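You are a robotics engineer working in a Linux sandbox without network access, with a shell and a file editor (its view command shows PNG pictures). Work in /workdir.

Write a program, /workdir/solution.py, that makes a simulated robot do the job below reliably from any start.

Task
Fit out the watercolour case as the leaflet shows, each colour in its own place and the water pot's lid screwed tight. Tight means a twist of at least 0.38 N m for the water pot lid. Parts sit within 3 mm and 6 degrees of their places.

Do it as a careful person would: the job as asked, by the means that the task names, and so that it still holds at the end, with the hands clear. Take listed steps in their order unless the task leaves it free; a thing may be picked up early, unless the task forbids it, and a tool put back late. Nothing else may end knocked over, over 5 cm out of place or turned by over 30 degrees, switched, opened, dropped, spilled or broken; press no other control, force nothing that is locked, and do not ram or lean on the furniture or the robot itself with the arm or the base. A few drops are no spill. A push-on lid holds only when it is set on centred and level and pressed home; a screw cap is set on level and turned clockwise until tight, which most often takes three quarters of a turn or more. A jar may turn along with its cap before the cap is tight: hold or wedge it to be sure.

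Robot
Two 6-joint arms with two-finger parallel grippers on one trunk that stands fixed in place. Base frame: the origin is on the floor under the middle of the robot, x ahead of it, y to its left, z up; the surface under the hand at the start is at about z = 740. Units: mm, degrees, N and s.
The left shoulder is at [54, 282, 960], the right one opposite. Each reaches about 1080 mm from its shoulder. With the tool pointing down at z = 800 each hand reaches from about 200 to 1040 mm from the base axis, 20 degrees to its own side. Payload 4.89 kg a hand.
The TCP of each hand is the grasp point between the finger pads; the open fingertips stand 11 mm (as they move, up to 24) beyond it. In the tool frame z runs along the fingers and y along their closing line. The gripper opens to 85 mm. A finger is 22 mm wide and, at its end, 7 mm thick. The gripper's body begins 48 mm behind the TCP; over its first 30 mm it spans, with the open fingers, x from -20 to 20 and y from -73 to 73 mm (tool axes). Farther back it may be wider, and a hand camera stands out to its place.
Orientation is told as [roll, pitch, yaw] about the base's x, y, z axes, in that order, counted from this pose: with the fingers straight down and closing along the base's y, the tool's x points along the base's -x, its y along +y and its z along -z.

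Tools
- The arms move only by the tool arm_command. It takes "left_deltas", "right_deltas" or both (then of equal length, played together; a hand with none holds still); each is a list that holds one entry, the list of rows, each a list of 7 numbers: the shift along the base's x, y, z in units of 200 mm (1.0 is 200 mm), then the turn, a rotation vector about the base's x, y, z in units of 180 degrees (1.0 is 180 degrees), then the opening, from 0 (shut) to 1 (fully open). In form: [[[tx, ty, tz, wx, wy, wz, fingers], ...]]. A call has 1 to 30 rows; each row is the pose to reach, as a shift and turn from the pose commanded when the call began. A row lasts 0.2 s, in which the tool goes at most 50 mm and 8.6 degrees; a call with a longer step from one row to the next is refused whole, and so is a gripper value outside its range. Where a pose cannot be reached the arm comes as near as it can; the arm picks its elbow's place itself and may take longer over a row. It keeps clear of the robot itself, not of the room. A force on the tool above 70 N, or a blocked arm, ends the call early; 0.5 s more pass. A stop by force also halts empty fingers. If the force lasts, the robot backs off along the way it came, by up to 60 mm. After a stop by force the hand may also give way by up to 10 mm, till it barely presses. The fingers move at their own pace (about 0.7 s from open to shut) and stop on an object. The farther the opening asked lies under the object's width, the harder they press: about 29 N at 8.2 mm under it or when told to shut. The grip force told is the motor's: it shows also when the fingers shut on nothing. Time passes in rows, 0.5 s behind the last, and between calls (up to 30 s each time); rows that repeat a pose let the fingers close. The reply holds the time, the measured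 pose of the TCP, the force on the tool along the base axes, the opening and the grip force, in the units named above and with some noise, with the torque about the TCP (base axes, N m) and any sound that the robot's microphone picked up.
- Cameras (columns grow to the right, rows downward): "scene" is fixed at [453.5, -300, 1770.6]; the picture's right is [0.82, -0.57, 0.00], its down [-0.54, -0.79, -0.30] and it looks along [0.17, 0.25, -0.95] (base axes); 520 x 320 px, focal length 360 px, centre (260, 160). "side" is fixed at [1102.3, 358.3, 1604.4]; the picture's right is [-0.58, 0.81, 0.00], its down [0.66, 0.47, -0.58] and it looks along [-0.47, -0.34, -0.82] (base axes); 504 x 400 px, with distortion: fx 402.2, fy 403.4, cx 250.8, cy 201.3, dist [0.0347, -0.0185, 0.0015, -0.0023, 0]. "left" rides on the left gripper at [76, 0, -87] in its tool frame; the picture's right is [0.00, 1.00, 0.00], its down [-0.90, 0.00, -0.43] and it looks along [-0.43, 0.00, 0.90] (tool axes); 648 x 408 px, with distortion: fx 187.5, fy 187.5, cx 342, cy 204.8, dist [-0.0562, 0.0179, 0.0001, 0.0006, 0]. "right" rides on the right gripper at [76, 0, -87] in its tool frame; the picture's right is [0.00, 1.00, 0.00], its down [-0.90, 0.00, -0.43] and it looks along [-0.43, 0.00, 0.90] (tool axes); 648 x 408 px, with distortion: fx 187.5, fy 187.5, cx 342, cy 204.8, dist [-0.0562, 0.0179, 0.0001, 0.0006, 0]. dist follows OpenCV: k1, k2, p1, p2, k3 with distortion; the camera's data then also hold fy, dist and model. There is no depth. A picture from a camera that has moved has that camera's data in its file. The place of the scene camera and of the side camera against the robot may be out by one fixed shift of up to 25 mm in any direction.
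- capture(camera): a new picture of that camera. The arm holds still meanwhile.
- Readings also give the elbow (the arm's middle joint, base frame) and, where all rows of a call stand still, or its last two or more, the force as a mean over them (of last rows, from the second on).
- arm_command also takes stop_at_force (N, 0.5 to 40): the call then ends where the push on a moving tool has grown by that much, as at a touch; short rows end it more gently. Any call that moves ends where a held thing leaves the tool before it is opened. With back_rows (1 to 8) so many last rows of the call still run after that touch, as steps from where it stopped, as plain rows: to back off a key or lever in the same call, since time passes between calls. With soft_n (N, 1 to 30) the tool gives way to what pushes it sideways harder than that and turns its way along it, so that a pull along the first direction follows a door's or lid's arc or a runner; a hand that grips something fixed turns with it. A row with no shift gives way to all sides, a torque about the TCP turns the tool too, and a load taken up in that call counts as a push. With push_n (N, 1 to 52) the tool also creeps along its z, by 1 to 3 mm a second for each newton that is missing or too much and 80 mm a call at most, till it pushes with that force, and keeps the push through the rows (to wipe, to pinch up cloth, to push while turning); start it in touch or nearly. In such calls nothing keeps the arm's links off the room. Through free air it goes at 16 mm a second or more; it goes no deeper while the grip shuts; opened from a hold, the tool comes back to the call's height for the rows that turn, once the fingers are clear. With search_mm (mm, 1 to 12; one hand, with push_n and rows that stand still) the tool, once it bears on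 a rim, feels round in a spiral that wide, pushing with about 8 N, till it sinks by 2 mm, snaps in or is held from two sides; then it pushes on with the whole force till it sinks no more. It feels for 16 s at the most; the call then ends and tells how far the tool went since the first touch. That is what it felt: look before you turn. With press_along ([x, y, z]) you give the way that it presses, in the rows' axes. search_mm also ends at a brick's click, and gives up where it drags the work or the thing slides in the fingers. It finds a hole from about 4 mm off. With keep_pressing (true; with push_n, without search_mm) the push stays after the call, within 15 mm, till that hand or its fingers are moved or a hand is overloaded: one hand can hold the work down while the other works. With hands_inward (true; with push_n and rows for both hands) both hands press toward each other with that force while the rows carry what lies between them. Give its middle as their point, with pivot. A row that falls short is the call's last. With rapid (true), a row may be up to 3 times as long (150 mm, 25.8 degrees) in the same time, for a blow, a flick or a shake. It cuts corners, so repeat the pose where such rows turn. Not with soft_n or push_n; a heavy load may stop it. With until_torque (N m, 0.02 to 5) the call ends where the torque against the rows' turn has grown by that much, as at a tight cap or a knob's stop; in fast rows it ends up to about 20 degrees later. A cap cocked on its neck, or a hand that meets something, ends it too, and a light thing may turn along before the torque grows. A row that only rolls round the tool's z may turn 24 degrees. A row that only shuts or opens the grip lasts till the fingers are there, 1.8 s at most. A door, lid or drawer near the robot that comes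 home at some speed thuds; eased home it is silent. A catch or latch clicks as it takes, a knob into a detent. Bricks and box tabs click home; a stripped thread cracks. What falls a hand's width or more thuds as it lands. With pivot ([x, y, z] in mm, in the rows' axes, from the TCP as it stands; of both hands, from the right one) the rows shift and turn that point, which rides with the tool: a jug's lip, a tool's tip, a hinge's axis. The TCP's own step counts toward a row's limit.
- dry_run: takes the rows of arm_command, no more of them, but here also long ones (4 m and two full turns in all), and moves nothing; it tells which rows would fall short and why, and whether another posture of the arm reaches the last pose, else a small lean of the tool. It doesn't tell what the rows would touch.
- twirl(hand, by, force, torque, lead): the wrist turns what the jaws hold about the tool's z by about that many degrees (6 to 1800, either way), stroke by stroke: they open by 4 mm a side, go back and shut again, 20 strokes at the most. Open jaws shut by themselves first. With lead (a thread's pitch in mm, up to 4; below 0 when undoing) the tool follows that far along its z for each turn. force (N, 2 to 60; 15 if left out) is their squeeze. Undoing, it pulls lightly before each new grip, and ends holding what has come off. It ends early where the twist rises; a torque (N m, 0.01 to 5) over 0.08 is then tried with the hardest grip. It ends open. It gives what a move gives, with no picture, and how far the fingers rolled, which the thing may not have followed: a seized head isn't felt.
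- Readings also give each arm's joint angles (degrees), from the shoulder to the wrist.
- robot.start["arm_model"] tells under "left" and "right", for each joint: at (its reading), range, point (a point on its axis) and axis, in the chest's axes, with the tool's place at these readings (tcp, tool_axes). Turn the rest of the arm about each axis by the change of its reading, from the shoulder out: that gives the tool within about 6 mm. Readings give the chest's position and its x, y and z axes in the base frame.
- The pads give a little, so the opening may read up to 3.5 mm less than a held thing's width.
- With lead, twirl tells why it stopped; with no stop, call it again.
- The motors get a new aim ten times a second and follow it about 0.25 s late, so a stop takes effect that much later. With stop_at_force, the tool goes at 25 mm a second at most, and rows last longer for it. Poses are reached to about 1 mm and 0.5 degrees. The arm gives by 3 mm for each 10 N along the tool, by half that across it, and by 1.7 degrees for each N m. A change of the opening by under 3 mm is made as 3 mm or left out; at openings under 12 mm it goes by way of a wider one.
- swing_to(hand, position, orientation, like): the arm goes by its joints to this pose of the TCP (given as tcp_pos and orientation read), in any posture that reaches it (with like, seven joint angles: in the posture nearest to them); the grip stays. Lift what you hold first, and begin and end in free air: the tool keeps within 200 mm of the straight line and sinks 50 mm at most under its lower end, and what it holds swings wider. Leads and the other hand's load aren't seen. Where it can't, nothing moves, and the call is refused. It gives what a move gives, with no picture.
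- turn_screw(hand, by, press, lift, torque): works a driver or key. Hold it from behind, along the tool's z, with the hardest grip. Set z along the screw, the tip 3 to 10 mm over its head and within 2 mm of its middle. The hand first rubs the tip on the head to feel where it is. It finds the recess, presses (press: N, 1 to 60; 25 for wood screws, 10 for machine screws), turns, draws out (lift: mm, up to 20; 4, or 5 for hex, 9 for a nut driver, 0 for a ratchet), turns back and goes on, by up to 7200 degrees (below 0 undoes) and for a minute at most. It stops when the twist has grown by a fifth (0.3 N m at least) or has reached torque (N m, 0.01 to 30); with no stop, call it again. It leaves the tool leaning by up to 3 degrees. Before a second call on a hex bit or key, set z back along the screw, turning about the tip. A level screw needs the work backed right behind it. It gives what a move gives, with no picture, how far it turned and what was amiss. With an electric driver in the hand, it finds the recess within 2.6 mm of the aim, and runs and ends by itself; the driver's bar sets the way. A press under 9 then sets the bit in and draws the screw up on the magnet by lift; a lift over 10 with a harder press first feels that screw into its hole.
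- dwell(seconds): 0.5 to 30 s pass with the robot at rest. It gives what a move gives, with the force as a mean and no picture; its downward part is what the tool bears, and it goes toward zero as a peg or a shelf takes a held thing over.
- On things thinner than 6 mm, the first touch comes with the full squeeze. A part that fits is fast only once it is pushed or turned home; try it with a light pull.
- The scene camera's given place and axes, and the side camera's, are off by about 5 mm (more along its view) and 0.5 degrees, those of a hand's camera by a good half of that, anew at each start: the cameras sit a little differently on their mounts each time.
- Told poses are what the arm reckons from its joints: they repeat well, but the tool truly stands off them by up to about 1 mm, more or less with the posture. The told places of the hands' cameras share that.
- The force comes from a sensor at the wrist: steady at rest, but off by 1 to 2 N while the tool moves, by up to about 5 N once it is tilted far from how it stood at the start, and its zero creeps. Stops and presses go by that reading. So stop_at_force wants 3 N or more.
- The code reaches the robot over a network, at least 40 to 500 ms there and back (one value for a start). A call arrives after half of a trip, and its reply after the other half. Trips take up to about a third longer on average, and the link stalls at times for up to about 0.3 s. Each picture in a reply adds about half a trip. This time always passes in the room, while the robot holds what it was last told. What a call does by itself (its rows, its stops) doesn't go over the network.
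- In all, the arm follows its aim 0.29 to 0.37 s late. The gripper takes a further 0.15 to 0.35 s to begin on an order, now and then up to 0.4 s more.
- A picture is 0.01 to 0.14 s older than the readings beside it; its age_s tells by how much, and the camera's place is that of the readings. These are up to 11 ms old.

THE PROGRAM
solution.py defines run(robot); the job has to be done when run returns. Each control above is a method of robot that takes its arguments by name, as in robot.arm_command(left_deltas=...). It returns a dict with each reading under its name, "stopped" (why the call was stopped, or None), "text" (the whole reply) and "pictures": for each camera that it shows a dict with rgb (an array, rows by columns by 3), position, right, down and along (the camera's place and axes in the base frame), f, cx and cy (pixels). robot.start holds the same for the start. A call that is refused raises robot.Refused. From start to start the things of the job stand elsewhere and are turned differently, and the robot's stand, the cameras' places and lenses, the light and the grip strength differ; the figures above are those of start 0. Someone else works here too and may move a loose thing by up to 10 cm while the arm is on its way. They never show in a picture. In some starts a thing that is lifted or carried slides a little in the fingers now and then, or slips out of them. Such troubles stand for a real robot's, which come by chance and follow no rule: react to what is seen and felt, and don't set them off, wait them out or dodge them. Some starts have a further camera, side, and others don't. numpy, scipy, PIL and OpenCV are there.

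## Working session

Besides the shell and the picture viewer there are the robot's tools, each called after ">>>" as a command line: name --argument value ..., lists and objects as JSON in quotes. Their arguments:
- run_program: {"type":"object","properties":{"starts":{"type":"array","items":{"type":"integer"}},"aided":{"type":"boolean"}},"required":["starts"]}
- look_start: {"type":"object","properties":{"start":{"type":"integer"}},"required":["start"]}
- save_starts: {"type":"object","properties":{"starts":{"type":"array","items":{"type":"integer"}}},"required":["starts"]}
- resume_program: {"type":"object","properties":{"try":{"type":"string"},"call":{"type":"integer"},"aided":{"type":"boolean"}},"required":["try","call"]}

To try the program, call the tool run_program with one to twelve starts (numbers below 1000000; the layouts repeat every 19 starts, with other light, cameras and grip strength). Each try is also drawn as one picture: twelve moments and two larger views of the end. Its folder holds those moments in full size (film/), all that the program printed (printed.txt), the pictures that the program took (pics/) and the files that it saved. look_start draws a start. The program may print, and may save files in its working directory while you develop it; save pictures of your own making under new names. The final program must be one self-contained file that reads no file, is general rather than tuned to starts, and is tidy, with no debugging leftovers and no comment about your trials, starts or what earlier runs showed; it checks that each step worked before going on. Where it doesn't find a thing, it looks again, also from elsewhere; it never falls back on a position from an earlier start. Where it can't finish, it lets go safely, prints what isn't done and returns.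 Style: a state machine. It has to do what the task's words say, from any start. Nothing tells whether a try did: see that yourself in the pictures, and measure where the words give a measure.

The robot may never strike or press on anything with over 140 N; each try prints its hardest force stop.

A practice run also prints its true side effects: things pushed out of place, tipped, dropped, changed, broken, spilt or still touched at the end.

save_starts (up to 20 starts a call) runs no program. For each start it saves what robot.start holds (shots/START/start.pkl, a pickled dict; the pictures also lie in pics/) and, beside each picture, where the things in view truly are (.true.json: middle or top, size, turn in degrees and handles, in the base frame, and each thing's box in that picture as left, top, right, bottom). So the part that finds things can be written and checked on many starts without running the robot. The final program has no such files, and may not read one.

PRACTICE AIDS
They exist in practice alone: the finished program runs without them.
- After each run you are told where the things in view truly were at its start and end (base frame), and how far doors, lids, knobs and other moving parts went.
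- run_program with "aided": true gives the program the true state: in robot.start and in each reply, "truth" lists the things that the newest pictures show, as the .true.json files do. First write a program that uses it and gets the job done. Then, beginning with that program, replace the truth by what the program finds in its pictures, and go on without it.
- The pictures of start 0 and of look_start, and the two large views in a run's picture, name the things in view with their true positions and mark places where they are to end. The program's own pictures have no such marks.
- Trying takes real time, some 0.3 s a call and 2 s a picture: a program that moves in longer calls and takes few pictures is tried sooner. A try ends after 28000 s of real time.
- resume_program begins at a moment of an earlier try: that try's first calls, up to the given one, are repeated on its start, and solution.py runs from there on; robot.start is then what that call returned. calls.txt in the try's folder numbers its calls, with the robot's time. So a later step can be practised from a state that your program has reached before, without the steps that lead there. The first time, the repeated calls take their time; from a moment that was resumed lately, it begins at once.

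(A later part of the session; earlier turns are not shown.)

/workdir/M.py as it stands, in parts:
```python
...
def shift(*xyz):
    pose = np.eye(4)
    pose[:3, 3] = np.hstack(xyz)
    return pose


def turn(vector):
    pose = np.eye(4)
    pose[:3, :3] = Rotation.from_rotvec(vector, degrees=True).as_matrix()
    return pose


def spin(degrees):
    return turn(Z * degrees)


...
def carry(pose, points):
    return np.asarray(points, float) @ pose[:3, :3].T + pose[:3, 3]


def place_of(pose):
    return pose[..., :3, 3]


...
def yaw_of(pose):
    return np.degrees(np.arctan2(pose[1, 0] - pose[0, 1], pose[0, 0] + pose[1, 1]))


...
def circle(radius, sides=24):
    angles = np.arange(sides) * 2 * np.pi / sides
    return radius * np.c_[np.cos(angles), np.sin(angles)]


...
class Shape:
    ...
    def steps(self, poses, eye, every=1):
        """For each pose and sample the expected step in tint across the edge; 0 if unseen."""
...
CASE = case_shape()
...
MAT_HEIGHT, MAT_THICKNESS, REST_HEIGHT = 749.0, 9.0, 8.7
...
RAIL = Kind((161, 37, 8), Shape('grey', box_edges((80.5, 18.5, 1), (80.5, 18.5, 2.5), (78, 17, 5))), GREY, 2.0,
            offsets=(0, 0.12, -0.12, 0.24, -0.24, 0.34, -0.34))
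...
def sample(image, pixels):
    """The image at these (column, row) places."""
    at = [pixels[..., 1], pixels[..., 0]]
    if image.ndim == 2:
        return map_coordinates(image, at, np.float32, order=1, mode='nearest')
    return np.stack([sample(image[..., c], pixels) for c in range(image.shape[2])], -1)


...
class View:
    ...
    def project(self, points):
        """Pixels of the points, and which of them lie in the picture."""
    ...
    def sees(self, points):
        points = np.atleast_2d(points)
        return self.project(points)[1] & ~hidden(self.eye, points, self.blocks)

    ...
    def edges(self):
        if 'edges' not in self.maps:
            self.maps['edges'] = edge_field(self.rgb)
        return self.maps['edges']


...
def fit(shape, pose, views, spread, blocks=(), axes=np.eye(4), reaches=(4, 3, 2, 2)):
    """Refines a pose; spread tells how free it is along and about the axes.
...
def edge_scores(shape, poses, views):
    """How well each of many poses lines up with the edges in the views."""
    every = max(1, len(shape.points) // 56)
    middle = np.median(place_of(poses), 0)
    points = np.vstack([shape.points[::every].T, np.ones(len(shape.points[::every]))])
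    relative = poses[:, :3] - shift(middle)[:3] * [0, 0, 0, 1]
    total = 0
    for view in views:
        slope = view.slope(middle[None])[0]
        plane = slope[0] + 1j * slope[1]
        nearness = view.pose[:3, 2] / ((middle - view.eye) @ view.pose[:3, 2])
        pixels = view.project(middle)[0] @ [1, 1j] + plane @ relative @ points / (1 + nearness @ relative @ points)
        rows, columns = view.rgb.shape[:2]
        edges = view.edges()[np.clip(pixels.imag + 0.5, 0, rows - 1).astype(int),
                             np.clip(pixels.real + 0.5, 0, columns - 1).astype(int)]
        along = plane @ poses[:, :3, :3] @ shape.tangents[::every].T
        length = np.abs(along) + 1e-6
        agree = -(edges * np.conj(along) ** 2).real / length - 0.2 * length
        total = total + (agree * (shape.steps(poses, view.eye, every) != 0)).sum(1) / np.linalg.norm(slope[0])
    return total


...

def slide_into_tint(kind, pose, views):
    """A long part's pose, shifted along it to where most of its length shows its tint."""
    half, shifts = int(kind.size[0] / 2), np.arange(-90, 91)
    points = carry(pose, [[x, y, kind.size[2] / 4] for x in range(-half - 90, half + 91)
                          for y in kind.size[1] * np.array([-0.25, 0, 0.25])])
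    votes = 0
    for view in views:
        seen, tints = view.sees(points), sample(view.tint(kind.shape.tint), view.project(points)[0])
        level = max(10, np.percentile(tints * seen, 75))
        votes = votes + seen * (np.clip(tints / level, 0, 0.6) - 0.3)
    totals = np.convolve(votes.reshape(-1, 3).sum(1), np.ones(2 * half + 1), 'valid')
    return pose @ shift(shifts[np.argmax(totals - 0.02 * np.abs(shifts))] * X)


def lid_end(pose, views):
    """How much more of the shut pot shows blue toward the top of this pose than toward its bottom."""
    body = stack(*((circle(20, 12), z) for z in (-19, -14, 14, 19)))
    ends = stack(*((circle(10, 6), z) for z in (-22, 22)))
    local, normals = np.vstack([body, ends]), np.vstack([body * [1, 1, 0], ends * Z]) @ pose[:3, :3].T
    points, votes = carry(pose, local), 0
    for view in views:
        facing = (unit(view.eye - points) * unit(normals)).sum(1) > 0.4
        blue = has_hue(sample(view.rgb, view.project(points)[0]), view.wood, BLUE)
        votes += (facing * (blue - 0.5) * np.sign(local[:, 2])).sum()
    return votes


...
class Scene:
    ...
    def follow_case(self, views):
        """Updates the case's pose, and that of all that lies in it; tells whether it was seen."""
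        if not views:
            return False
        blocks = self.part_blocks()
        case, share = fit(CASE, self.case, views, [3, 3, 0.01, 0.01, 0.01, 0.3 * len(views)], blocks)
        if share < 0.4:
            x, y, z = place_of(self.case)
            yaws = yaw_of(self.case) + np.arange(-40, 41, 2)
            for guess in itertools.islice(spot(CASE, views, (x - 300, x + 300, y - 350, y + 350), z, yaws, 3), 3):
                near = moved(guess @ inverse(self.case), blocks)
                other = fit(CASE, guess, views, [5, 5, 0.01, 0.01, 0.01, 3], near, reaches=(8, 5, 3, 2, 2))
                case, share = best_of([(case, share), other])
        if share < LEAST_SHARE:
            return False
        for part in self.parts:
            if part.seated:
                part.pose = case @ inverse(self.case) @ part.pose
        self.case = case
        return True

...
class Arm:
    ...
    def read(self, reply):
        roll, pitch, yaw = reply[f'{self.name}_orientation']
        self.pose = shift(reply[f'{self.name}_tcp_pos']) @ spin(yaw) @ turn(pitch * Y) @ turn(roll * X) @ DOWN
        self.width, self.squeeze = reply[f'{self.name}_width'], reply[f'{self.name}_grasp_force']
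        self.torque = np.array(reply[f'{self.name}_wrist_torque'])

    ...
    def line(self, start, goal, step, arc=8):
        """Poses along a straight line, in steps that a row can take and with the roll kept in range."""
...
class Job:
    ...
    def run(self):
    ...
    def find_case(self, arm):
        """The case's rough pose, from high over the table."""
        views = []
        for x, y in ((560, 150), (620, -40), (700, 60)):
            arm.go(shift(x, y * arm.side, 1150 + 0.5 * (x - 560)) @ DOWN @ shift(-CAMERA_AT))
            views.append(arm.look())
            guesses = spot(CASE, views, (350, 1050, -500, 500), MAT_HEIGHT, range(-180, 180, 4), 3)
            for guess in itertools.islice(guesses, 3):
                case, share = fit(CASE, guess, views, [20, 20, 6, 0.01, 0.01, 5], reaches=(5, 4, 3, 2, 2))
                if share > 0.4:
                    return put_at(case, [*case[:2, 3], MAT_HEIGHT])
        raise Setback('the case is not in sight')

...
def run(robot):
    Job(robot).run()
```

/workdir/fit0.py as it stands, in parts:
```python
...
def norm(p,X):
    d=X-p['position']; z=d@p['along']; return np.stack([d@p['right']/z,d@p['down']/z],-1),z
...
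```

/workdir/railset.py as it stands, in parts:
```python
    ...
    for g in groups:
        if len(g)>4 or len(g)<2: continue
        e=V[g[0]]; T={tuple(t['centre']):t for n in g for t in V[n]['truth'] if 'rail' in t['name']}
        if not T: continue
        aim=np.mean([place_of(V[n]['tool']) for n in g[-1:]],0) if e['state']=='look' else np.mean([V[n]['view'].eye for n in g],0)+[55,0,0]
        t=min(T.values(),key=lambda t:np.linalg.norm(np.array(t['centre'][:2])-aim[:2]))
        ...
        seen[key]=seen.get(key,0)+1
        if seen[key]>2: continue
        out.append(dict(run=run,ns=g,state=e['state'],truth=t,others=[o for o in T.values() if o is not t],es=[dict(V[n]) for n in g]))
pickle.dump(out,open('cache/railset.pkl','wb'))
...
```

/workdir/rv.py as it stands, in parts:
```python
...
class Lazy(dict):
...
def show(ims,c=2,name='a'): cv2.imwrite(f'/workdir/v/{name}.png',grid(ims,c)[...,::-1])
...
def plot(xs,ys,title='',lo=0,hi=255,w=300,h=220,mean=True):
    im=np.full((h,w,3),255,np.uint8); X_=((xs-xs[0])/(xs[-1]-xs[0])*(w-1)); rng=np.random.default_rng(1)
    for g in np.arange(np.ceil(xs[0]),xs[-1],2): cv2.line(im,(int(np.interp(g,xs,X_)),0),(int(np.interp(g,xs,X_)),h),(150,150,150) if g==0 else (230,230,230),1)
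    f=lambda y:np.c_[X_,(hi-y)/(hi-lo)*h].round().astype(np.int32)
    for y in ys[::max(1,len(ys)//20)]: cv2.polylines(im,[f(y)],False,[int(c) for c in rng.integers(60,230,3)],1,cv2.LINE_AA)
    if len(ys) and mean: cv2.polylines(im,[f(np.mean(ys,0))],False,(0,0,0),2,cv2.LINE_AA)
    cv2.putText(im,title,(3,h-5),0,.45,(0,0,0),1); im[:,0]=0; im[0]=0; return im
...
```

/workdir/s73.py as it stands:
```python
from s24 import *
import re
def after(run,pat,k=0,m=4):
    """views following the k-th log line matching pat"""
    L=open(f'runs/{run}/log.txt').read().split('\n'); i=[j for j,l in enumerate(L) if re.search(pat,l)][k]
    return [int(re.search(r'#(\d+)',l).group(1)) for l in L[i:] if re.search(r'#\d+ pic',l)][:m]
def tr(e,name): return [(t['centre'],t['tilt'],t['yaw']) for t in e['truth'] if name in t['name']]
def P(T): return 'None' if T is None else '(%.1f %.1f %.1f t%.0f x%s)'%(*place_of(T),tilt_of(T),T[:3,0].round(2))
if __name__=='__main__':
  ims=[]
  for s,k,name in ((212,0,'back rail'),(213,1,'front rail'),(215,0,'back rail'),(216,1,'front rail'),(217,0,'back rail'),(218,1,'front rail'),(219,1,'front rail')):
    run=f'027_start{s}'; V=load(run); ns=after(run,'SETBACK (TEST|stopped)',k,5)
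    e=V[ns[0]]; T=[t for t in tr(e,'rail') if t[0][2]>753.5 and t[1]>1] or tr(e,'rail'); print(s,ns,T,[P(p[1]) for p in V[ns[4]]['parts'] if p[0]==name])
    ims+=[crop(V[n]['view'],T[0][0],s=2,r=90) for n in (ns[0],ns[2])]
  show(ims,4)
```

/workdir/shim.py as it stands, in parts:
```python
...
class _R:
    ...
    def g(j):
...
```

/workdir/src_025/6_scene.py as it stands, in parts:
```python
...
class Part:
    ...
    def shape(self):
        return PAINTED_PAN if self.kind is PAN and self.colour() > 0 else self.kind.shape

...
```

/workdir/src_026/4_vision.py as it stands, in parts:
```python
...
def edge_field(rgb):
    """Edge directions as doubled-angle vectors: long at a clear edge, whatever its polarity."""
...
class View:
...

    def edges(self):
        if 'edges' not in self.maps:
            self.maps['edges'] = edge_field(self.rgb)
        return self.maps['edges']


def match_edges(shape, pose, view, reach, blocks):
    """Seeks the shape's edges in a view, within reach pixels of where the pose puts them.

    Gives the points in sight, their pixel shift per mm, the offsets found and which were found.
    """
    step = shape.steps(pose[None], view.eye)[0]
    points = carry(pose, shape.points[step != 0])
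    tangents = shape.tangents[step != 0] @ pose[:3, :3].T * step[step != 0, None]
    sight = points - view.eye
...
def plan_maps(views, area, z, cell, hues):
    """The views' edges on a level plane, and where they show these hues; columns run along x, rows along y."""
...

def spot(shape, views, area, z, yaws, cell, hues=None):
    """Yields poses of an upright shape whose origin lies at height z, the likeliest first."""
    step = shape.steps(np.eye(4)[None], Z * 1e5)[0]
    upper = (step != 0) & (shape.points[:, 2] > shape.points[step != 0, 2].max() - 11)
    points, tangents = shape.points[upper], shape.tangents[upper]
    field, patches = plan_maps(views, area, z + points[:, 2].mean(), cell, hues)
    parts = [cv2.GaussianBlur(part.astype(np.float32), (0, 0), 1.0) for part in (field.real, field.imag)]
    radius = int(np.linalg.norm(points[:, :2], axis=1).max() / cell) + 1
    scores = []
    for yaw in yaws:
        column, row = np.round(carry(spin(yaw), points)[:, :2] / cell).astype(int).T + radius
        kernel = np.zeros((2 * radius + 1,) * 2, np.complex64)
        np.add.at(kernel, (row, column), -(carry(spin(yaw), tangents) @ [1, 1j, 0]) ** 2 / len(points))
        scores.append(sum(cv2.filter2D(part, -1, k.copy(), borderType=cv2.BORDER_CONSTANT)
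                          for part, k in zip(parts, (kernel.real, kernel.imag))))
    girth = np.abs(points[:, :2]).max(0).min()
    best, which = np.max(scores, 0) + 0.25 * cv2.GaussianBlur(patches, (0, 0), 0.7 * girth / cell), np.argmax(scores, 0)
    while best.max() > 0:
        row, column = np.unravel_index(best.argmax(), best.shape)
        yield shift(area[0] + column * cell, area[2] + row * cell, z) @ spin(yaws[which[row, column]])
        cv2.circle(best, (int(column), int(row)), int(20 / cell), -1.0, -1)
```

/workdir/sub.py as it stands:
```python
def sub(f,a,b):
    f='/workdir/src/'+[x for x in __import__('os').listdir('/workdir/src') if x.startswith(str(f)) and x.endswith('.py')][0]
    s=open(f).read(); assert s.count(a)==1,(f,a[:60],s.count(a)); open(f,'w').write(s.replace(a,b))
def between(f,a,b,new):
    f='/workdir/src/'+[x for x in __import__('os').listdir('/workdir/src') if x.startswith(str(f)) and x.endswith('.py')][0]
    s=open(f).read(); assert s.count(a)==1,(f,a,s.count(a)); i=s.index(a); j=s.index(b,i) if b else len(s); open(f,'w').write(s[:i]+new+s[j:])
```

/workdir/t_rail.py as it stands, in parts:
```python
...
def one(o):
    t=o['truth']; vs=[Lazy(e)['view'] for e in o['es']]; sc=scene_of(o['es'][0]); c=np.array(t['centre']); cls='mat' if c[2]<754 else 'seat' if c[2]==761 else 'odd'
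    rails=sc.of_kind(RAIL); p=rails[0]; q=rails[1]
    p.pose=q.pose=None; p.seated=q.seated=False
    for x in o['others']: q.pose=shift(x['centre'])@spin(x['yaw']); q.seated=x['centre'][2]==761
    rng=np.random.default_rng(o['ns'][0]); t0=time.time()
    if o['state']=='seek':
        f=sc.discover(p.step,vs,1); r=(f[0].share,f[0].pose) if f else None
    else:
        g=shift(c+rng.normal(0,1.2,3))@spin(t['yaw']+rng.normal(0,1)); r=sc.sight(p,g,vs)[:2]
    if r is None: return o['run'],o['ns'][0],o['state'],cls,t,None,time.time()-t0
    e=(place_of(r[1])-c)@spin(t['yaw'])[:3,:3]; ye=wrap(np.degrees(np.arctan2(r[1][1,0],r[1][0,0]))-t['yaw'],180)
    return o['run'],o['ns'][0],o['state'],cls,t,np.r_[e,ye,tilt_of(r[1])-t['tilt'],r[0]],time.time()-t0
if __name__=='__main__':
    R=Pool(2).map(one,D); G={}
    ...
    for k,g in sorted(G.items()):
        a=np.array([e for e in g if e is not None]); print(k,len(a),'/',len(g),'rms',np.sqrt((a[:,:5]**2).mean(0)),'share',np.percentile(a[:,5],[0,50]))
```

```bash
cd /workdir && export OMP_NUM_THREADS=1 && python - <<'E'
s=open('railset.py').read()
s=s.replace("        if len(g)>4 or len(g)<2: continue\n","        g=g[:4]\n        if len(g)<2 or np.ptp([place_of(V[n]['tool']) for n in g],axis=0).max()>200: continue\n").replace("+[55,0,0]","+[20,0,0]").replace(">110",">125")
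s=s.replace("        if seen[key]>2: continue\n","        if seen[key]>2 or (t['centre'][2] in(753,761) and t['tilt']==0 and run[:3]!='027' and hash((int(run[-3:]),g[0]))%3): continue\n")
open('railset.py','w').write(s)
s=open('t_rail.py').read()
s=s.replace("a=np.array([e for e in g if e is not None]);","a=np.array([e for e in g if e is not None] or [np.zeros(6)]);")
s=s.replace("    for x in o['others']: q.pose","    for x in o['others'] or [dict(centre=place_of(P_),yaw=yaw_of(P_)) for n_,P_,s_,_ in o['es'][0]['parts'][:2] if P_ is not None and np.linalg.norm(place_of(P_)-c)>45]: q.pose").replace("q.seated=x['centre'][2]==761","q.seated=abs(x['centre'][2]-761)<1")
s=s.replace("g=shift(c+rng.normal(0,1.2,3))@spin(t['yaw']+rng.normal(0,1));","""g=shift(c+rng.normal(0,1.2,3))@spin(t['yaw']+rng.normal(0,1))
        tl=min(t['tilt'],180-t['tilt'])
        if tl>4: g=max((g@turn(tl*np.array([np.cos(a),np.sin(a),0])) for a in np.radians(range(0,360,15))),key=lambda h:fit(RAIL.shape,h,vs,[1,1,1,.5,.5,1])[1])
       """)
open('t_rail.py','w').write(s)
E
python railset.py; cat > s76.py <<'E'
from t_rail import *
xs=np.arange(-170,171); ims=[]
def prof(pose,vs):
    out=[]
    tint=side=cross=0; cnt=1e-9
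    for v in vs:
        pts=carry(pose,[[[x,y,2] for x in xs] for y in (-19.5,-18,-16.5,16.5,18,19.5,-9,0,9)]); px=v.project(pts)[0]; seen=v.sees(pts.reshape(-1,3)).reshape(9,-1).all(0)
        al=np.gradient(px@[1,1j],axis=1); al/=np.abs(al)+1e-9; E=v.edges(); ed=sample(E.real.copy(),px)+1j*sample(E.imag.copy(),px)
        ag=-(ed*np.conj(al)**2).real
        side=side+seen*(np.minimum(ag[:3].max(0),ag[3:6].max(0)).clip(0,1)-.35)
        cross=cross+seen*(-ag[6:]).mean(0).clip(0,1)
        ti=sample(v.tint('grey'),px[6:]); lv=max(10,np.percentile(ti*seen,75)); tint=tint+seen*(np.clip(ti/lv,0,.6)-.3).mean(0)
    return np.array([tint,side,cross])/len(vs)
if __name__=='__main__':
  for o in D:
    t=o['truth']
    if (o['run'][-3:],o['ns'][0]) in(('215',97),('215',133),('215',137),('216',97),('216',101),('212',88),('219',133),('117',148),('117',120),('214',60),('213',60),('218',60)):
        vs=[Lazy(e)['view'] for e in o['es']]; g=shift(t['centre'])@spin(t['yaw']); p=prof(g,vs)
        im=plot(xs/20.,[],o['run'][-3:]+' %d'%o['ns'][0],-.5,1,520,170)
        for y,c in zip(p,((200,120,0),(0,0,255),(0,160,0))): cv2.polylines(im,[np.c_[(xs+170)/340*519,(1-y)/1.5*170].astype(np.int32)],False,c,1)
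        for x in(-80.5,80.5): cv2.line(im,(int((x+170)/340*519),0),(int((x+170)/340*519),170),(255,0,0),1)
        ims.append(im)
  show(ims,3)
E
python s76.py
```

```text
Counter({('look', 'mat'): 38, ('seek', 'seat'): 38, ('look', 'odd'): 23, ('seek', 'odd'): 17, ('seek', 'mat'): 3, ('look', 'seat'): 2})
```

View /workdir/v/a.png

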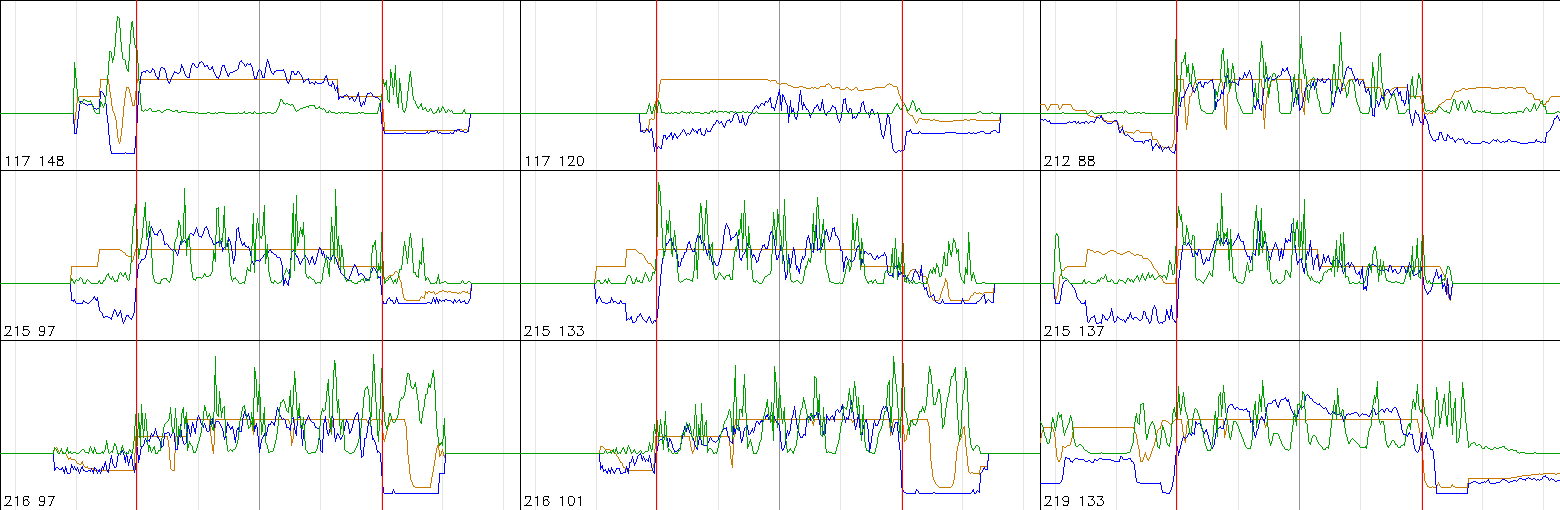

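```bash
cd /workdir && export OMP_NUM_THREADS=1 && python - <<'E'
from sub import *
between(5,'def slide_into_tint','def lid_end','''def outline_votes(rail, stations, view):
    """For each station along a rail, how clearly the view shows an edge on both its sides."""
    lines = [[[x, side * y, 2] for x in stations] for side in (1, -1) for y in (16.5, 18, 19.5)]
    pixels = view.project(carry(rail, lines))[0] @ [1, 1j]
    agree = -(view.edges_at(pixels) * np.exp(-2j * np.angle(np.gradient(pixels, axis=1)))).real
    return agree.reshape(2, 3, -1).max(1).min(0).clip(0, 1) - 0.35


def slide_home(kind, pose, views):
    """A long part's pose, shifted along it to where most of its length shows its tint, and a rail its sides."""
    shifts, stations = np.arange(-90, 91), np.arange(-90 - kind.size[0] // 2, 91 + kind.size[0] // 2)
    points = carry(pose, [[x, y, kind.size[2] / 4] for x in stations for y in kind.size[1] * np.array([-1, 0, 1]) / 4])
    votes = 0
    for view in views:
        seen, tints = view.sees(points), sample(view.tint(kind.shape.tint), view.project(points)[0])
        vote = (np.clip(tints / max(10, np.percentile(tints * seen, 75)), 0, 0.6) - 0.3).reshape(-1, 3)
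        if kind is RAIL:
            vote = 0.5 * vote + outline_votes(pose, stations, view)[:, None]
        votes = votes + (seen.reshape(-1, 3) * vote).sum(1)
    totals = np.convolve(votes, np.ones(len(stations) - len(shifts) + 1), 'valid')
    return pose @ shift(shifts[np.argmax(totals - 0.02 * np.abs(shifts))] * X)


''')
sub(5,'slide_into_tint(kind, pose, views)','slide_home(kind, pose, views)')
sub(5,'''        rows, columns = view.rgb.shape[:2]
        edges = view.edges()[np.clip(pixels.imag + 0.5, 0, rows - 1).astype(int),
                             np.clip(pixels.real + 0.5, 0, columns - 1).astype(int)]
''','')
sub(5,'agree = -(edges * np.conj(along) ** 2)','agree = -(view.edges_at(pixels) * np.conj(along) ** 2)')
between(4,'    def edges(self):','def match_edges','''    def edges_at(self, pixels):
        """The edge field at pixels that are given as complex numbers."""
        if 'edges' not in self.maps:
            self.maps['edges'] = edge_field(self.rgb)
        rows, columns = self.rgb.shape[:2]
        return self.maps['edges'][np.clip(pixels.imag + 0.5, 0, rows - 1).astype(int),
                                  np.clip(pixels.real + 0.5, 0, columns - 1).astype(int)]


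''')
# several planes
between(4,'def spot(','    girth = np.abs','''def spot(shape, views, area, heights, yaws, cell, hues=None):
    """Yields poses of an upright shape whose origin lies at one of these heights, the likeliest first."""
    step = shape.steps(np.eye(4)[None], Z * 1e5)[0]
    upper = (step != 0) & (shape.points[:, 2] > shape.points[step != 0, 2].max() - 11)
    points, tangents = shape.points[upper], shape.tangents[upper]
    radius = int(np.linalg.norm(points[:, :2], axis=1).max() / cell) + 1
    girth, scores = np.abs(points[:, :2]).max(0).min(), []
    for z in heights:
        field, patches = plan_maps(views, area, z + points[:, 2].mean(), cell, hues)
        parts = [cv2.GaussianBlur(part.astype(np.float32), (0, 0), 1.0) for part in (field.real, field.imag)]
        bonus = 0.25 * cv2.GaussianBlur(np.float32(patches), (0, 0), 0.7 * girth / cell)
        for yaw in yaws:
            column, row = np.round(carry(spin(yaw), points)[:, :2] / cell).astype(int).T + radius
            kernel = np.zeros((2 * radius + 1,) * 2, np.complex64)
            np.add.at(kernel, (row, column), -(carry(spin(yaw), tangents) @ [1, 1j, 0]) ** 2 / len(points))
            scores.append(bonus + sum(cv2.filter2D(part, -1, k.copy(), borderType=cv2.BORDER_CONSTANT)
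                                      for part, k in zip(parts, (kernel.real, kernel.imag))))
''')
s=open('src/4_vision.py').read(); i=s.index('    girth = np.abs(points[:, :2]).max(0).min()\n')
open('src/4_vision.py','w').write(s[:i]+'''    best, which, options = np.max(scores, 0), np.argmax(scores, 0), list(itertools.product(heights, yaws))
    while best.max() > 0:
        row, column = np.unravel_index(best.argmax(), best.shape)
        z, yaw = options[which[row, column]]
        yield shift(area[0] + column * cell, area[2] + row * cell, z) @ spin(yaw)
        cv2.circle(best, (int(column), int(row)), int(20 / cell), -1.0, -1)
''')
sub(9,'MAT_HEIGHT, range(-180, 180, 4), 3)','[MAT_HEIGHT], range(-180, 180, 4), 3)')
sub(6,'''            for guess in itertools.islice(spot(CASE, views, (x - 300, x + 300, y - 350, y + 350), z, yaws, 3), 3):''',
'''            for guess in itertools.islice(spot(CASE, views, (x - 300, x + 300, y - 350, y + 350), [z], yaws, 3), 3):''')
E
grep -n "def between" -A8 sub.py; sed -n '/^def spot/,$p' src/4_vision.py | tail -12
```

```text
4:def between(f,a,b,new):
5-    f='/workdir/src/'+[x for x in __import__('os').listdir('/workdir/src') if x.startswith(str(f)) and x.endswith('.py')][0]
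6-    s=open(f).read(); assert s.count(a)==1,(f,a,s.count(a)); i=s.index(a); j=s.index(b,i) if b else len(s); open(f,'w').write(s[:i]+new+s[j:])
        for yaw in yaws:
            column, row = np.round(carry(spin(yaw), points)[:, :2] / cell).astype(int).T + radius
            kernel = np.zeros((2 * radius + 1,) * 2, np.complex64)
            np.add.at(kernel, (row, column), -(carry(spin(yaw), tangents) @ [1, 1j, 0]) ** 2 / len(points))
            scores.append(bonus + sum(cv2.filter2D(part, -1, k.copy(), borderType=cv2.BORDER_CONSTANT)
                                      for part, k in zip(parts, (kernel.real, kernel.imag))))
    best, which, options = np.max(scores, 0), np.argmax(scores, 0), list(itertools.product(heights, yaws))
    while best.max() > 0:
        row, column = np.unravel_index(best.argmax(), best.shape)
        z, yaw = options[which[row, column]]
        yield shift(area[0] + column * cell, area[2] + row * cell, z) @ spin(yaw)
        cv2.circle(best, (int(column), int(row)), int(20 / cell), -1.0, -1)
```

```bash
cd /workdir && ls && wc -l src/* && cat src/5_recognise.py
```

```text
M.py
base.py
cache
cal.pkl
cal0.pkl
cam.py
casegeo.pkl
casegeo.py
casegeo2.pkl
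casegeo2.py
chaos.py
col.pkl
collect.py
ctx.sh
dev.py
e1.py
e2.py
e3.py
e4.py
ed1.py
ed2.py
ed3.py
ed4.py
ends.py
ex1.py
ex2.py
fit0.py
grid.py
lg.sh
lidtest.py
mk.py
mkscenes.py
mos.py
o1.txt
o2.txt
objgeo.py
pics
prof.pkl
railset.py
ref.pkl
runs
rv.py
s1.py
s10.py
s11.py
s12.py
s13.py
s14.py
s15.py
s16.py
s17.py
s18.py
s19.py
s2.py
s20.py
s21.py
s22.py
s23.py
s24.py
s25.py
s26.py
s27.py
s28.py
s3.py
s30.py
s31.py
s32.py
s33.py
s34.py
s35.py
s36.py
s37.py
s38.py
s39.py
s4.py
s40.py
s41.py
s42.py
s43.py
s44.py
s45.py
s46.py
s47.py
s48.py
s49.py
s5.py
s50.py
s51.py
s52.py
s53.py
s54.py
s55.py
s56.py
s57.py
s58.py
s59.py
s6.py
s60.py
s61.py
s62.py
s63.py
s64.py
s65.py
s66.py
s67.py
s68.py
s69.py
s7.py
s70.py
s71.py
s72.py
s73.py
s74.py
s75.py
s76.py
s8.py
s9.py
shim.py
shots
show.py
solution.py
src
src_019
src_022
src_023
src_024
src_025
src_026
st1.pkl
st2.pkl
start0
sub.py
t0.py
t_cal.py
t_pan.py
t_plan.py
t_plan2.py
t_rail.py
t_stat.py
t_sur2.py
t_survey.py
tr.py
v
    16 src/1_head.py
   191 src/2_geom.py
   221 src/3_shapes.py
   257 src/4_vision.py
   243 src/5_recognise.py
   293 src/6_scene.py
   144 src/7_arm.py
   276 src/8_plan.py
   503 src/9_job.py
  2144 total


def edge_scores(shape, poses, views):
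    """How well each of many poses lines up with the edges in the views."""
    every = max(1, len(shape.points) // 56)
    middle = np.median(place_of(poses), 0)
    points = np.vstack([shape.points[::every].T, np.ones(len(shape.points[::every]))])
    relative = poses[:, :3] - shift(middle)[:3] * [0, 0, 0, 1]
    total = 0
    for view in views:
        slope = view.slope(middle[None])[0]
        plane = slope[0] + 1j * slope[1]
        nearness = view.pose[:3, 2] / ((middle - view.eye) @ view.pose[:3, 2])
        pixels = view.project(middle)[0] @ [1, 1j] + plane @ relative @ points / (1 + nearness @ relative @ points)
        along = plane @ poses[:, :3, :3] @ shape.tangents[::every].T
        length = np.abs(along) + 1e-6
        agree = -(view.edges_at(pixels) * np.conj(along) ** 2).real / length - 0.2 * length
        total = total + (agree * (shape.steps(poses, view.eye, every) != 0)).sum(1) / np.linalg.norm(slope[0])
    return total


def attitudes(kind, guess, count, rng):
    """Random ways for a part to lie, half of them flat; a long part keeps near the guessed heading."""
    leaning = (np.arange(count) >= count // 2)[:, None]
    if kind.is_long:
        yaws = np.degrees(np.arctan2(guess[1, 0], guess[0, 0])) + rng.normal(0, 5, count)
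        leans = rng.uniform(-1, 1, (count, 2)) * [15, 90 * (kind is RAIL)] * leaning
        return Rotation.from_euler('ZYX', np.c_[yaws, leans], degrees=True)
    lean = unit(rng.normal(size=(count, 3)) * [1, 1, 0]) * rng.uniform(0, 1, (count, 1)) * leaning
    chances = (0.65, 0.3, 0.05) if kind is PAN else (0.8, 0.05, 0.15)
    lying = np.array([0 * X, 90 * Y, 90 * X])[rng.choice(3, count, p=chances)]
    return Rotation.from_rotvec(rng.uniform(0, 360, (count, 1)) * Z, degrees=True) \
        * Rotation.from_rotvec(lean * min(45, 1400 / kind.size.max()), degrees=True) \
        * Rotation.from_rotvec(lying, degrees=True)


def search(kind, guess, levels, views):
    """The pose of a part that lies in any attitude near a guessed place, on one of these levels."""
    rng, count = np.random.default_rng(0), 1500
    poses = np.tile(np.eye(4), (count, 1, 1))
    poses[:, :3, :3] = attitudes(kind, guess, count, rng).as_matrix()
    poses[:, :2, 3] = guess[:2, 3] + rng.normal(0, 4, (count, 2))
    poses[:, 2, 3] = rng.choice(levels, count) + kind.height(poses)
    for keep, reach in ((80, 1.8), (40, 1.2), (20, 0.7), (10, 0.4)):
        best = poses[np.argsort(-edge_scores(kind.shape, poses, views))[:keep]]
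        tries = np.repeat(best, 10, 0)
        jitter = Rotation.from_rotvec(rng.normal(0, 120 / kind.size.max() * reach, (len(tries), 3)), degrees=True)
        tries[:, :3, :3] = jitter.as_matrix() @ tries[:, :3, :3]
        tries[:, :3, 3] += rng.normal(0, 0.8 * reach, (len(tries), 3))
        poses = np.vstack([best, tries])
    return poses[edge_scores(kind.shape, poses, views).argmax()]


def face_points(kind, pose):
    """Points about the middle of a part's top."""
    return carry(pose, stack((rectangle(*kind.size[:2] / 6), kind.size[2] / 2), ([[0, 0]], kind.size[2] / 2)))


def hue_fits(kind, pose, views):
    """Whether most views show the kind's hue on some of the part at this pose."""
    points = carry(pose, skin([(np.eye(4), kind.size / 2 - 1)], kind.size.min() / 3))
    return np.median([has_hue(sample(v.rgb, v.project(points)[0]), v.wood, kind.hues).mean() for v in views]) > 0.1


def whiteness(pan, views):
    """How much whiter than its surroundings a rim or wall at this pose is."""
    body = carry(pan, skin([(np.eye(4), PAN.size / 2 - 1)], 3))
    around = place_of(pan) + stack((circle(27), -3))
    inner, outer = ([sample(v.tint('white'), v.project(points)[0]) / v.wood[2] for v in views]
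                    for points in (body, around))
    return np.median(np.percentile(inner, 92, axis=1) - np.percentile(outer, 40, axis=1))


def paint_costs(pan, views):
    """How badly each paint explains the pan's top, for any light, glare and clipping; None if unseen."""
    upness = max(0.0, pan[2, 2])
    light, glare = np.reshape(np.meshgrid(np.linspace(-3, 3, 19), np.linspace(0, 1.5, 16) ** 2), (2, -1, 1, 1))
    shade = (0.62 + 0.38 * upness) * np.exp(light * (0.3 - 0.15 * upness))
    paints = np.array([*PAINTS.values(), SHADED_WHITE])
    shown = ((paints * shade) ** 2.2 + glare * np.array([1, 1.3, 1.75]) ** 2.2) ** (1 / 2.2)
    costs = []
    for view in views:
        if unit(view.eye - place_of(pan)) @ pan[:3, 2] > 0.28:
            miss = (np.minimum(shown * view.wood, view.ceiling()) - view.colour(face_points(PAN, pan))) \
                / (0.06 * view.wood.mean())
            cost = (np.square(miss).sum(2) + light[:, 0] ** 2 + 4 * glare[:, 0]).min(0)
            cost[0] = min(cost[0], cost[-1] + 12 * upness ** 2)
            costs.append(np.log1p(cost[:-1] / 4))
    return np.mean(costs, 0) if costs else None


def is_coloured(costs):
    """Whether a reading shows a paint that can't be taken for the pan's own white."""
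    return costs is not None and costs.argmin() not in PALE


def both_ways_up(pose):
    return [pose, pose @ turn(180 * Y)]


def same_box(pose):
    """The poses in which a part fills the same box."""
    return [pose @ turn(180 * axis) for axis in (0 * X, X, Y, Z)]


def turn_paint_up(pan, views):
    """The pan's pose, turned over if its other face shows a colour, and how well each paint suits its top."""
    readings = [(pose, paint_costs(pose, views)) for pose in both_ways_up(pan)]
    coloured = [(pose, costs) for pose, costs in readings if is_coloured(costs)]
    return min(coloured, key=lambda c: c[1].min() - c[1][0]) if coloured else readings[0]


def lying_flat(kind, pose, levels):
    """The nearest pose in which a part lies flat on one of these levels."""
    up = pose[2, :3]
    axis = np.eye(3)[np.abs(up).argmax()] * np.sign(up[np.abs(up).argmax()])
    if kind.is_round and abs(up[2]) < 0.7:
        axis = up * [1, 1, 0]
    flat = put_at(swing(pose[:3, :3] @ axis, Z) @ pose, place_of(pose))
    flat[2, 3] = min(levels + kind.height(flat), key=lambda z: abs(z - pose[2, 3]))
    return flat


def apart(kind, a, b):
    """How far any corner of a part lies apart in two poses."""
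    return np.linalg.norm(corners(a, kind.size / 2) - corners(b, kind.size / 2), axis=1).max()


def settle(kind, shape, pose, views, levels, blocks):
    """Fits a part as lying flat and as leaning; flat counts unless leaning explains clearly more."""
    lean = 1.5 if kind.is_long else 8
    free, free_share = fit(shape, pose, views, [3, 3, 3, lean, lean, 8], blocks, reaches=(5, 3, 2, 2))
    flat = lying_flat(kind, free, levels)
    flat, flat_share = fit(shape, flat, views, [3, 3, 0.01, 0.01, 0.01, 8], blocks, reaches=(3, 2, 2))
    leaning = apart(kind, flat, free) > 3.5 and tilt_of(flat @ inverse(free)) > 0.7 * lean
    can_roll = kind.is_round and abs(flat[2, 2]) < 0.5
    doubt = 1.1 if can_roll or leaning and len(levels) > 1 else 1.3 if leaning else 1.6
    return (free, free_share) if free_share > doubt * flat_share else (flat, flat_share)


Sighting = namedtuple('Sighting', 'share pose paint')
LEAST_SHARE, SURE_SHARE, CLEAR_SHARE = 0.35, 0.55, 0.7


def outline_votes(rail, stations, view):
    """For each station along a rail, how clearly the view shows an edge on both its sides."""
    lines = [[[x, side * y, 2] for x in stations] for side in (1, -1) for y in (16.5, 18, 19.5)]
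    pixels = view.project(carry(rail, lines))[0] @ [1, 1j]
    agree = -(view.edges_at(pixels) * np.exp(-2j * np.angle(np.gradient(pixels, axis=1)))).real
    return agree.reshape(2, 3, -1).max(1).min(0).clip(0, 1) - 0.35


def slide_home(kind, pose, views):
    """A long part's pose, shifted along it to where most of its length shows its tint, and a rail its sides."""
    shifts, stations = np.arange(-90, 91), np.arange(-90 - kind.size[0] // 2, 91 + kind.size[0] // 2)
    points = carry(pose, [[x, y, kind.size[2] / 4] for x in stations for y in kind.size[1] * np.array([-1, 0, 1]) / 4])
    votes = 0
    for view in views:
        seen, tints = view.sees(points), sample(view.tint(kind.shape.tint), view.project(points)[0])
        vote = (np.clip(tints / max(10, np.percentile(tints * seen, 75)), 0, 0.6) - 0.3).reshape(-1, 3)
        if kind is RAIL:
            vote = 0.5 * vote + outline_votes(pose, stations, view)[:, None]
        votes = votes + (seen.reshape(-1, 3) * vote).sum(1)
    totals = np.convolve(votes, np.ones(len(stations) - len(shifts) + 1), 'valid')
    return pose @ shift(shifts[np.argmax(totals - 0.02 * np.abs(shifts))] * X)


def lid_end(pose, views):
    """How much more of the shut pot shows blue toward the top of this pose than toward its bottom."""
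    body = stack(*((circle(20, 12), z) for z in (-19, -14, 14, 19)))
    ends = stack(*((circle(10, 6), z) for z in (-22, 22)))
    local, normals = np.vstack([body, ends]), np.vstack([body * [1, 1, 0], ends * Z]) @ pose[:3, :3].T
    points, votes = carry(pose, local), 0
    for view in views:
        facing = (unit(view.eye - points) * unit(normals)).sum(1) > 0.4
        blue = has_hue(sample(view.rgb, view.project(points)[0]), view.wood, BLUE)
        votes += (facing * (blue - 0.5) * np.sign(local[:, 2])).sum()
    return votes


def is_overturned(rail, views):
    """Whether the views show a rail's plain underside instead of its dividers."""
    points = carry(rail, [[x, y, 2] for x in range(-65, 65) for y in range(-8, 9, 4)])
    ripples = []
    for view in views:
        profile = np.log(sample(view.rgb, view.project(points)[0]).reshape(5, 26, -1).mean(2) + 10)
        ripple = np.abs(profile[:, 2:-2] - (profile[:, :-4] + profile[:, 4:]) / 2).max(1)
        ripples += list(ripple[view.sees(points).reshape(5, -1).all(1)])
    return bool(ripples) and np.median(ripples) < 0.06


def examine(kind, pose, views, levels, blocks):
    """Fits a part from a pose that is nearly right, and tells which way up it is."""
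    if kind is PAN:
        pose, paint = turn_paint_up(pose, views)
        shape = PAN_ON_ITS_SIDE if abs(pose[2, 2]) < 0.5 else PAINTED_PAN if is_coloured(paint) else PAN.shape
        pose, share = settle(kind, shape, pose, views, levels, blocks)
        is_sunk = pose[2, 3] - kind.height(pose) < levels.min() - 4
        is_credible = not is_sunk and (share > 0.62 or whiteness(pose, views) > 0.28)
        return Sighting(share * is_credible, *turn_paint_up(pose, views))
    starts = [pose]
    if kind.is_long:
        spread, ends = [4, 4, 1, 0.1, 0.1, 3], (0, 180) if kind is BRUSH else (0,)
        pose = fit(kind.shape, min(same_box(pose)[:2], key=tilt_of), views, spread, blocks, reaches=(4, 2))[0]
        pose = slide_home(kind, pose, views)
        starts = [best_of(fit(kind.shape, pose @ spin(yaw), views, spread, blocks, reaches=(4, 2)) for yaw in ends)[0]]
    elif kind is SHUT_POT:
        starts = [max(both_ways_up(pose), key=lambda start: lid_end(start, views))]
    elif kind in (POT, DISH):
        starts = both_ways_up(pose)
    fits = [settle(kind, kind.shape, start, views, levels, blocks) for start in starts]
    pose, share = max(fits, key=lambda result: result[1] * (1 + 0.1 * result[0][2, 2]))
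    if kind is RAIL and is_overturned(pose, views):
        pose = pose @ turn(180 * X)
    return Sighting(share * hue_fits(kind, pose, views), pose, None)


def locate(kind, guess, views, levels, blocks):
    """The best account of a part that lies near a guessed pose; only pans are apt to lie tumbled."""
    first = examine(kind, guess, views, levels, blocks)
    if first.share > CLEAR_SHARE:
        return first
    found = same_box(search(kind, guess, levels, views))
    second = examine(kind, min(found, key=(lambda p: angle_apart(p, guess)) if kind is PAN else tilt_of),
                     views, levels, blocks)
    doubt = 1.3 if kind is not PAN and tilt_of(second.pose) > tilt_of(first.pose) + 45 else 1.05
    best = second if second.share > doubt * first.share else first
    credit = 0.2 * np.clip(whiteness(best.pose, views) - 0.8, 0, 0.6) if kind is PAN else 0
    return best._replace(share=best.share + credit)


def cake_sign(pan, view):
    """How clearly a pale pan shows a cake inside its near rim, by a dark line or a tinge; over 1 is clear."""
    sight = (view.eye - place_of(pan)) @ pan[:3, :3]
    near = np.abs(sight[:2]).argmax()
    outward, along = np.eye(3)[near] * np.sign(sight[near]), np.eye(3)[1 - near]
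    half = PAN.size / 2
    points = (half[near] - np.arange(-2, 5, 0.2))[:, None] * outward + 6 * np.sign(sight[2]) * Z \
        + np.linspace(-0.6, 0.6, 21)[:, None, None] * half[1 - near] * along
    colours = sample(view.rgb, view.project(carry(pan, points))[0]).mean(0) + 1
    profile, coolness = colours.mean(1), np.log(colours[:, 2] / colours[:, 0])
    banks = np.minimum(np.maximum.accumulate(profile), np.maximum.accumulate(profile[::-1])[::-1])
    return max((1 - profile / banks)[10:28].max() / 0.04, (coolness[10:28].max() - coolness[-4:].mean()) / 0.4)
```

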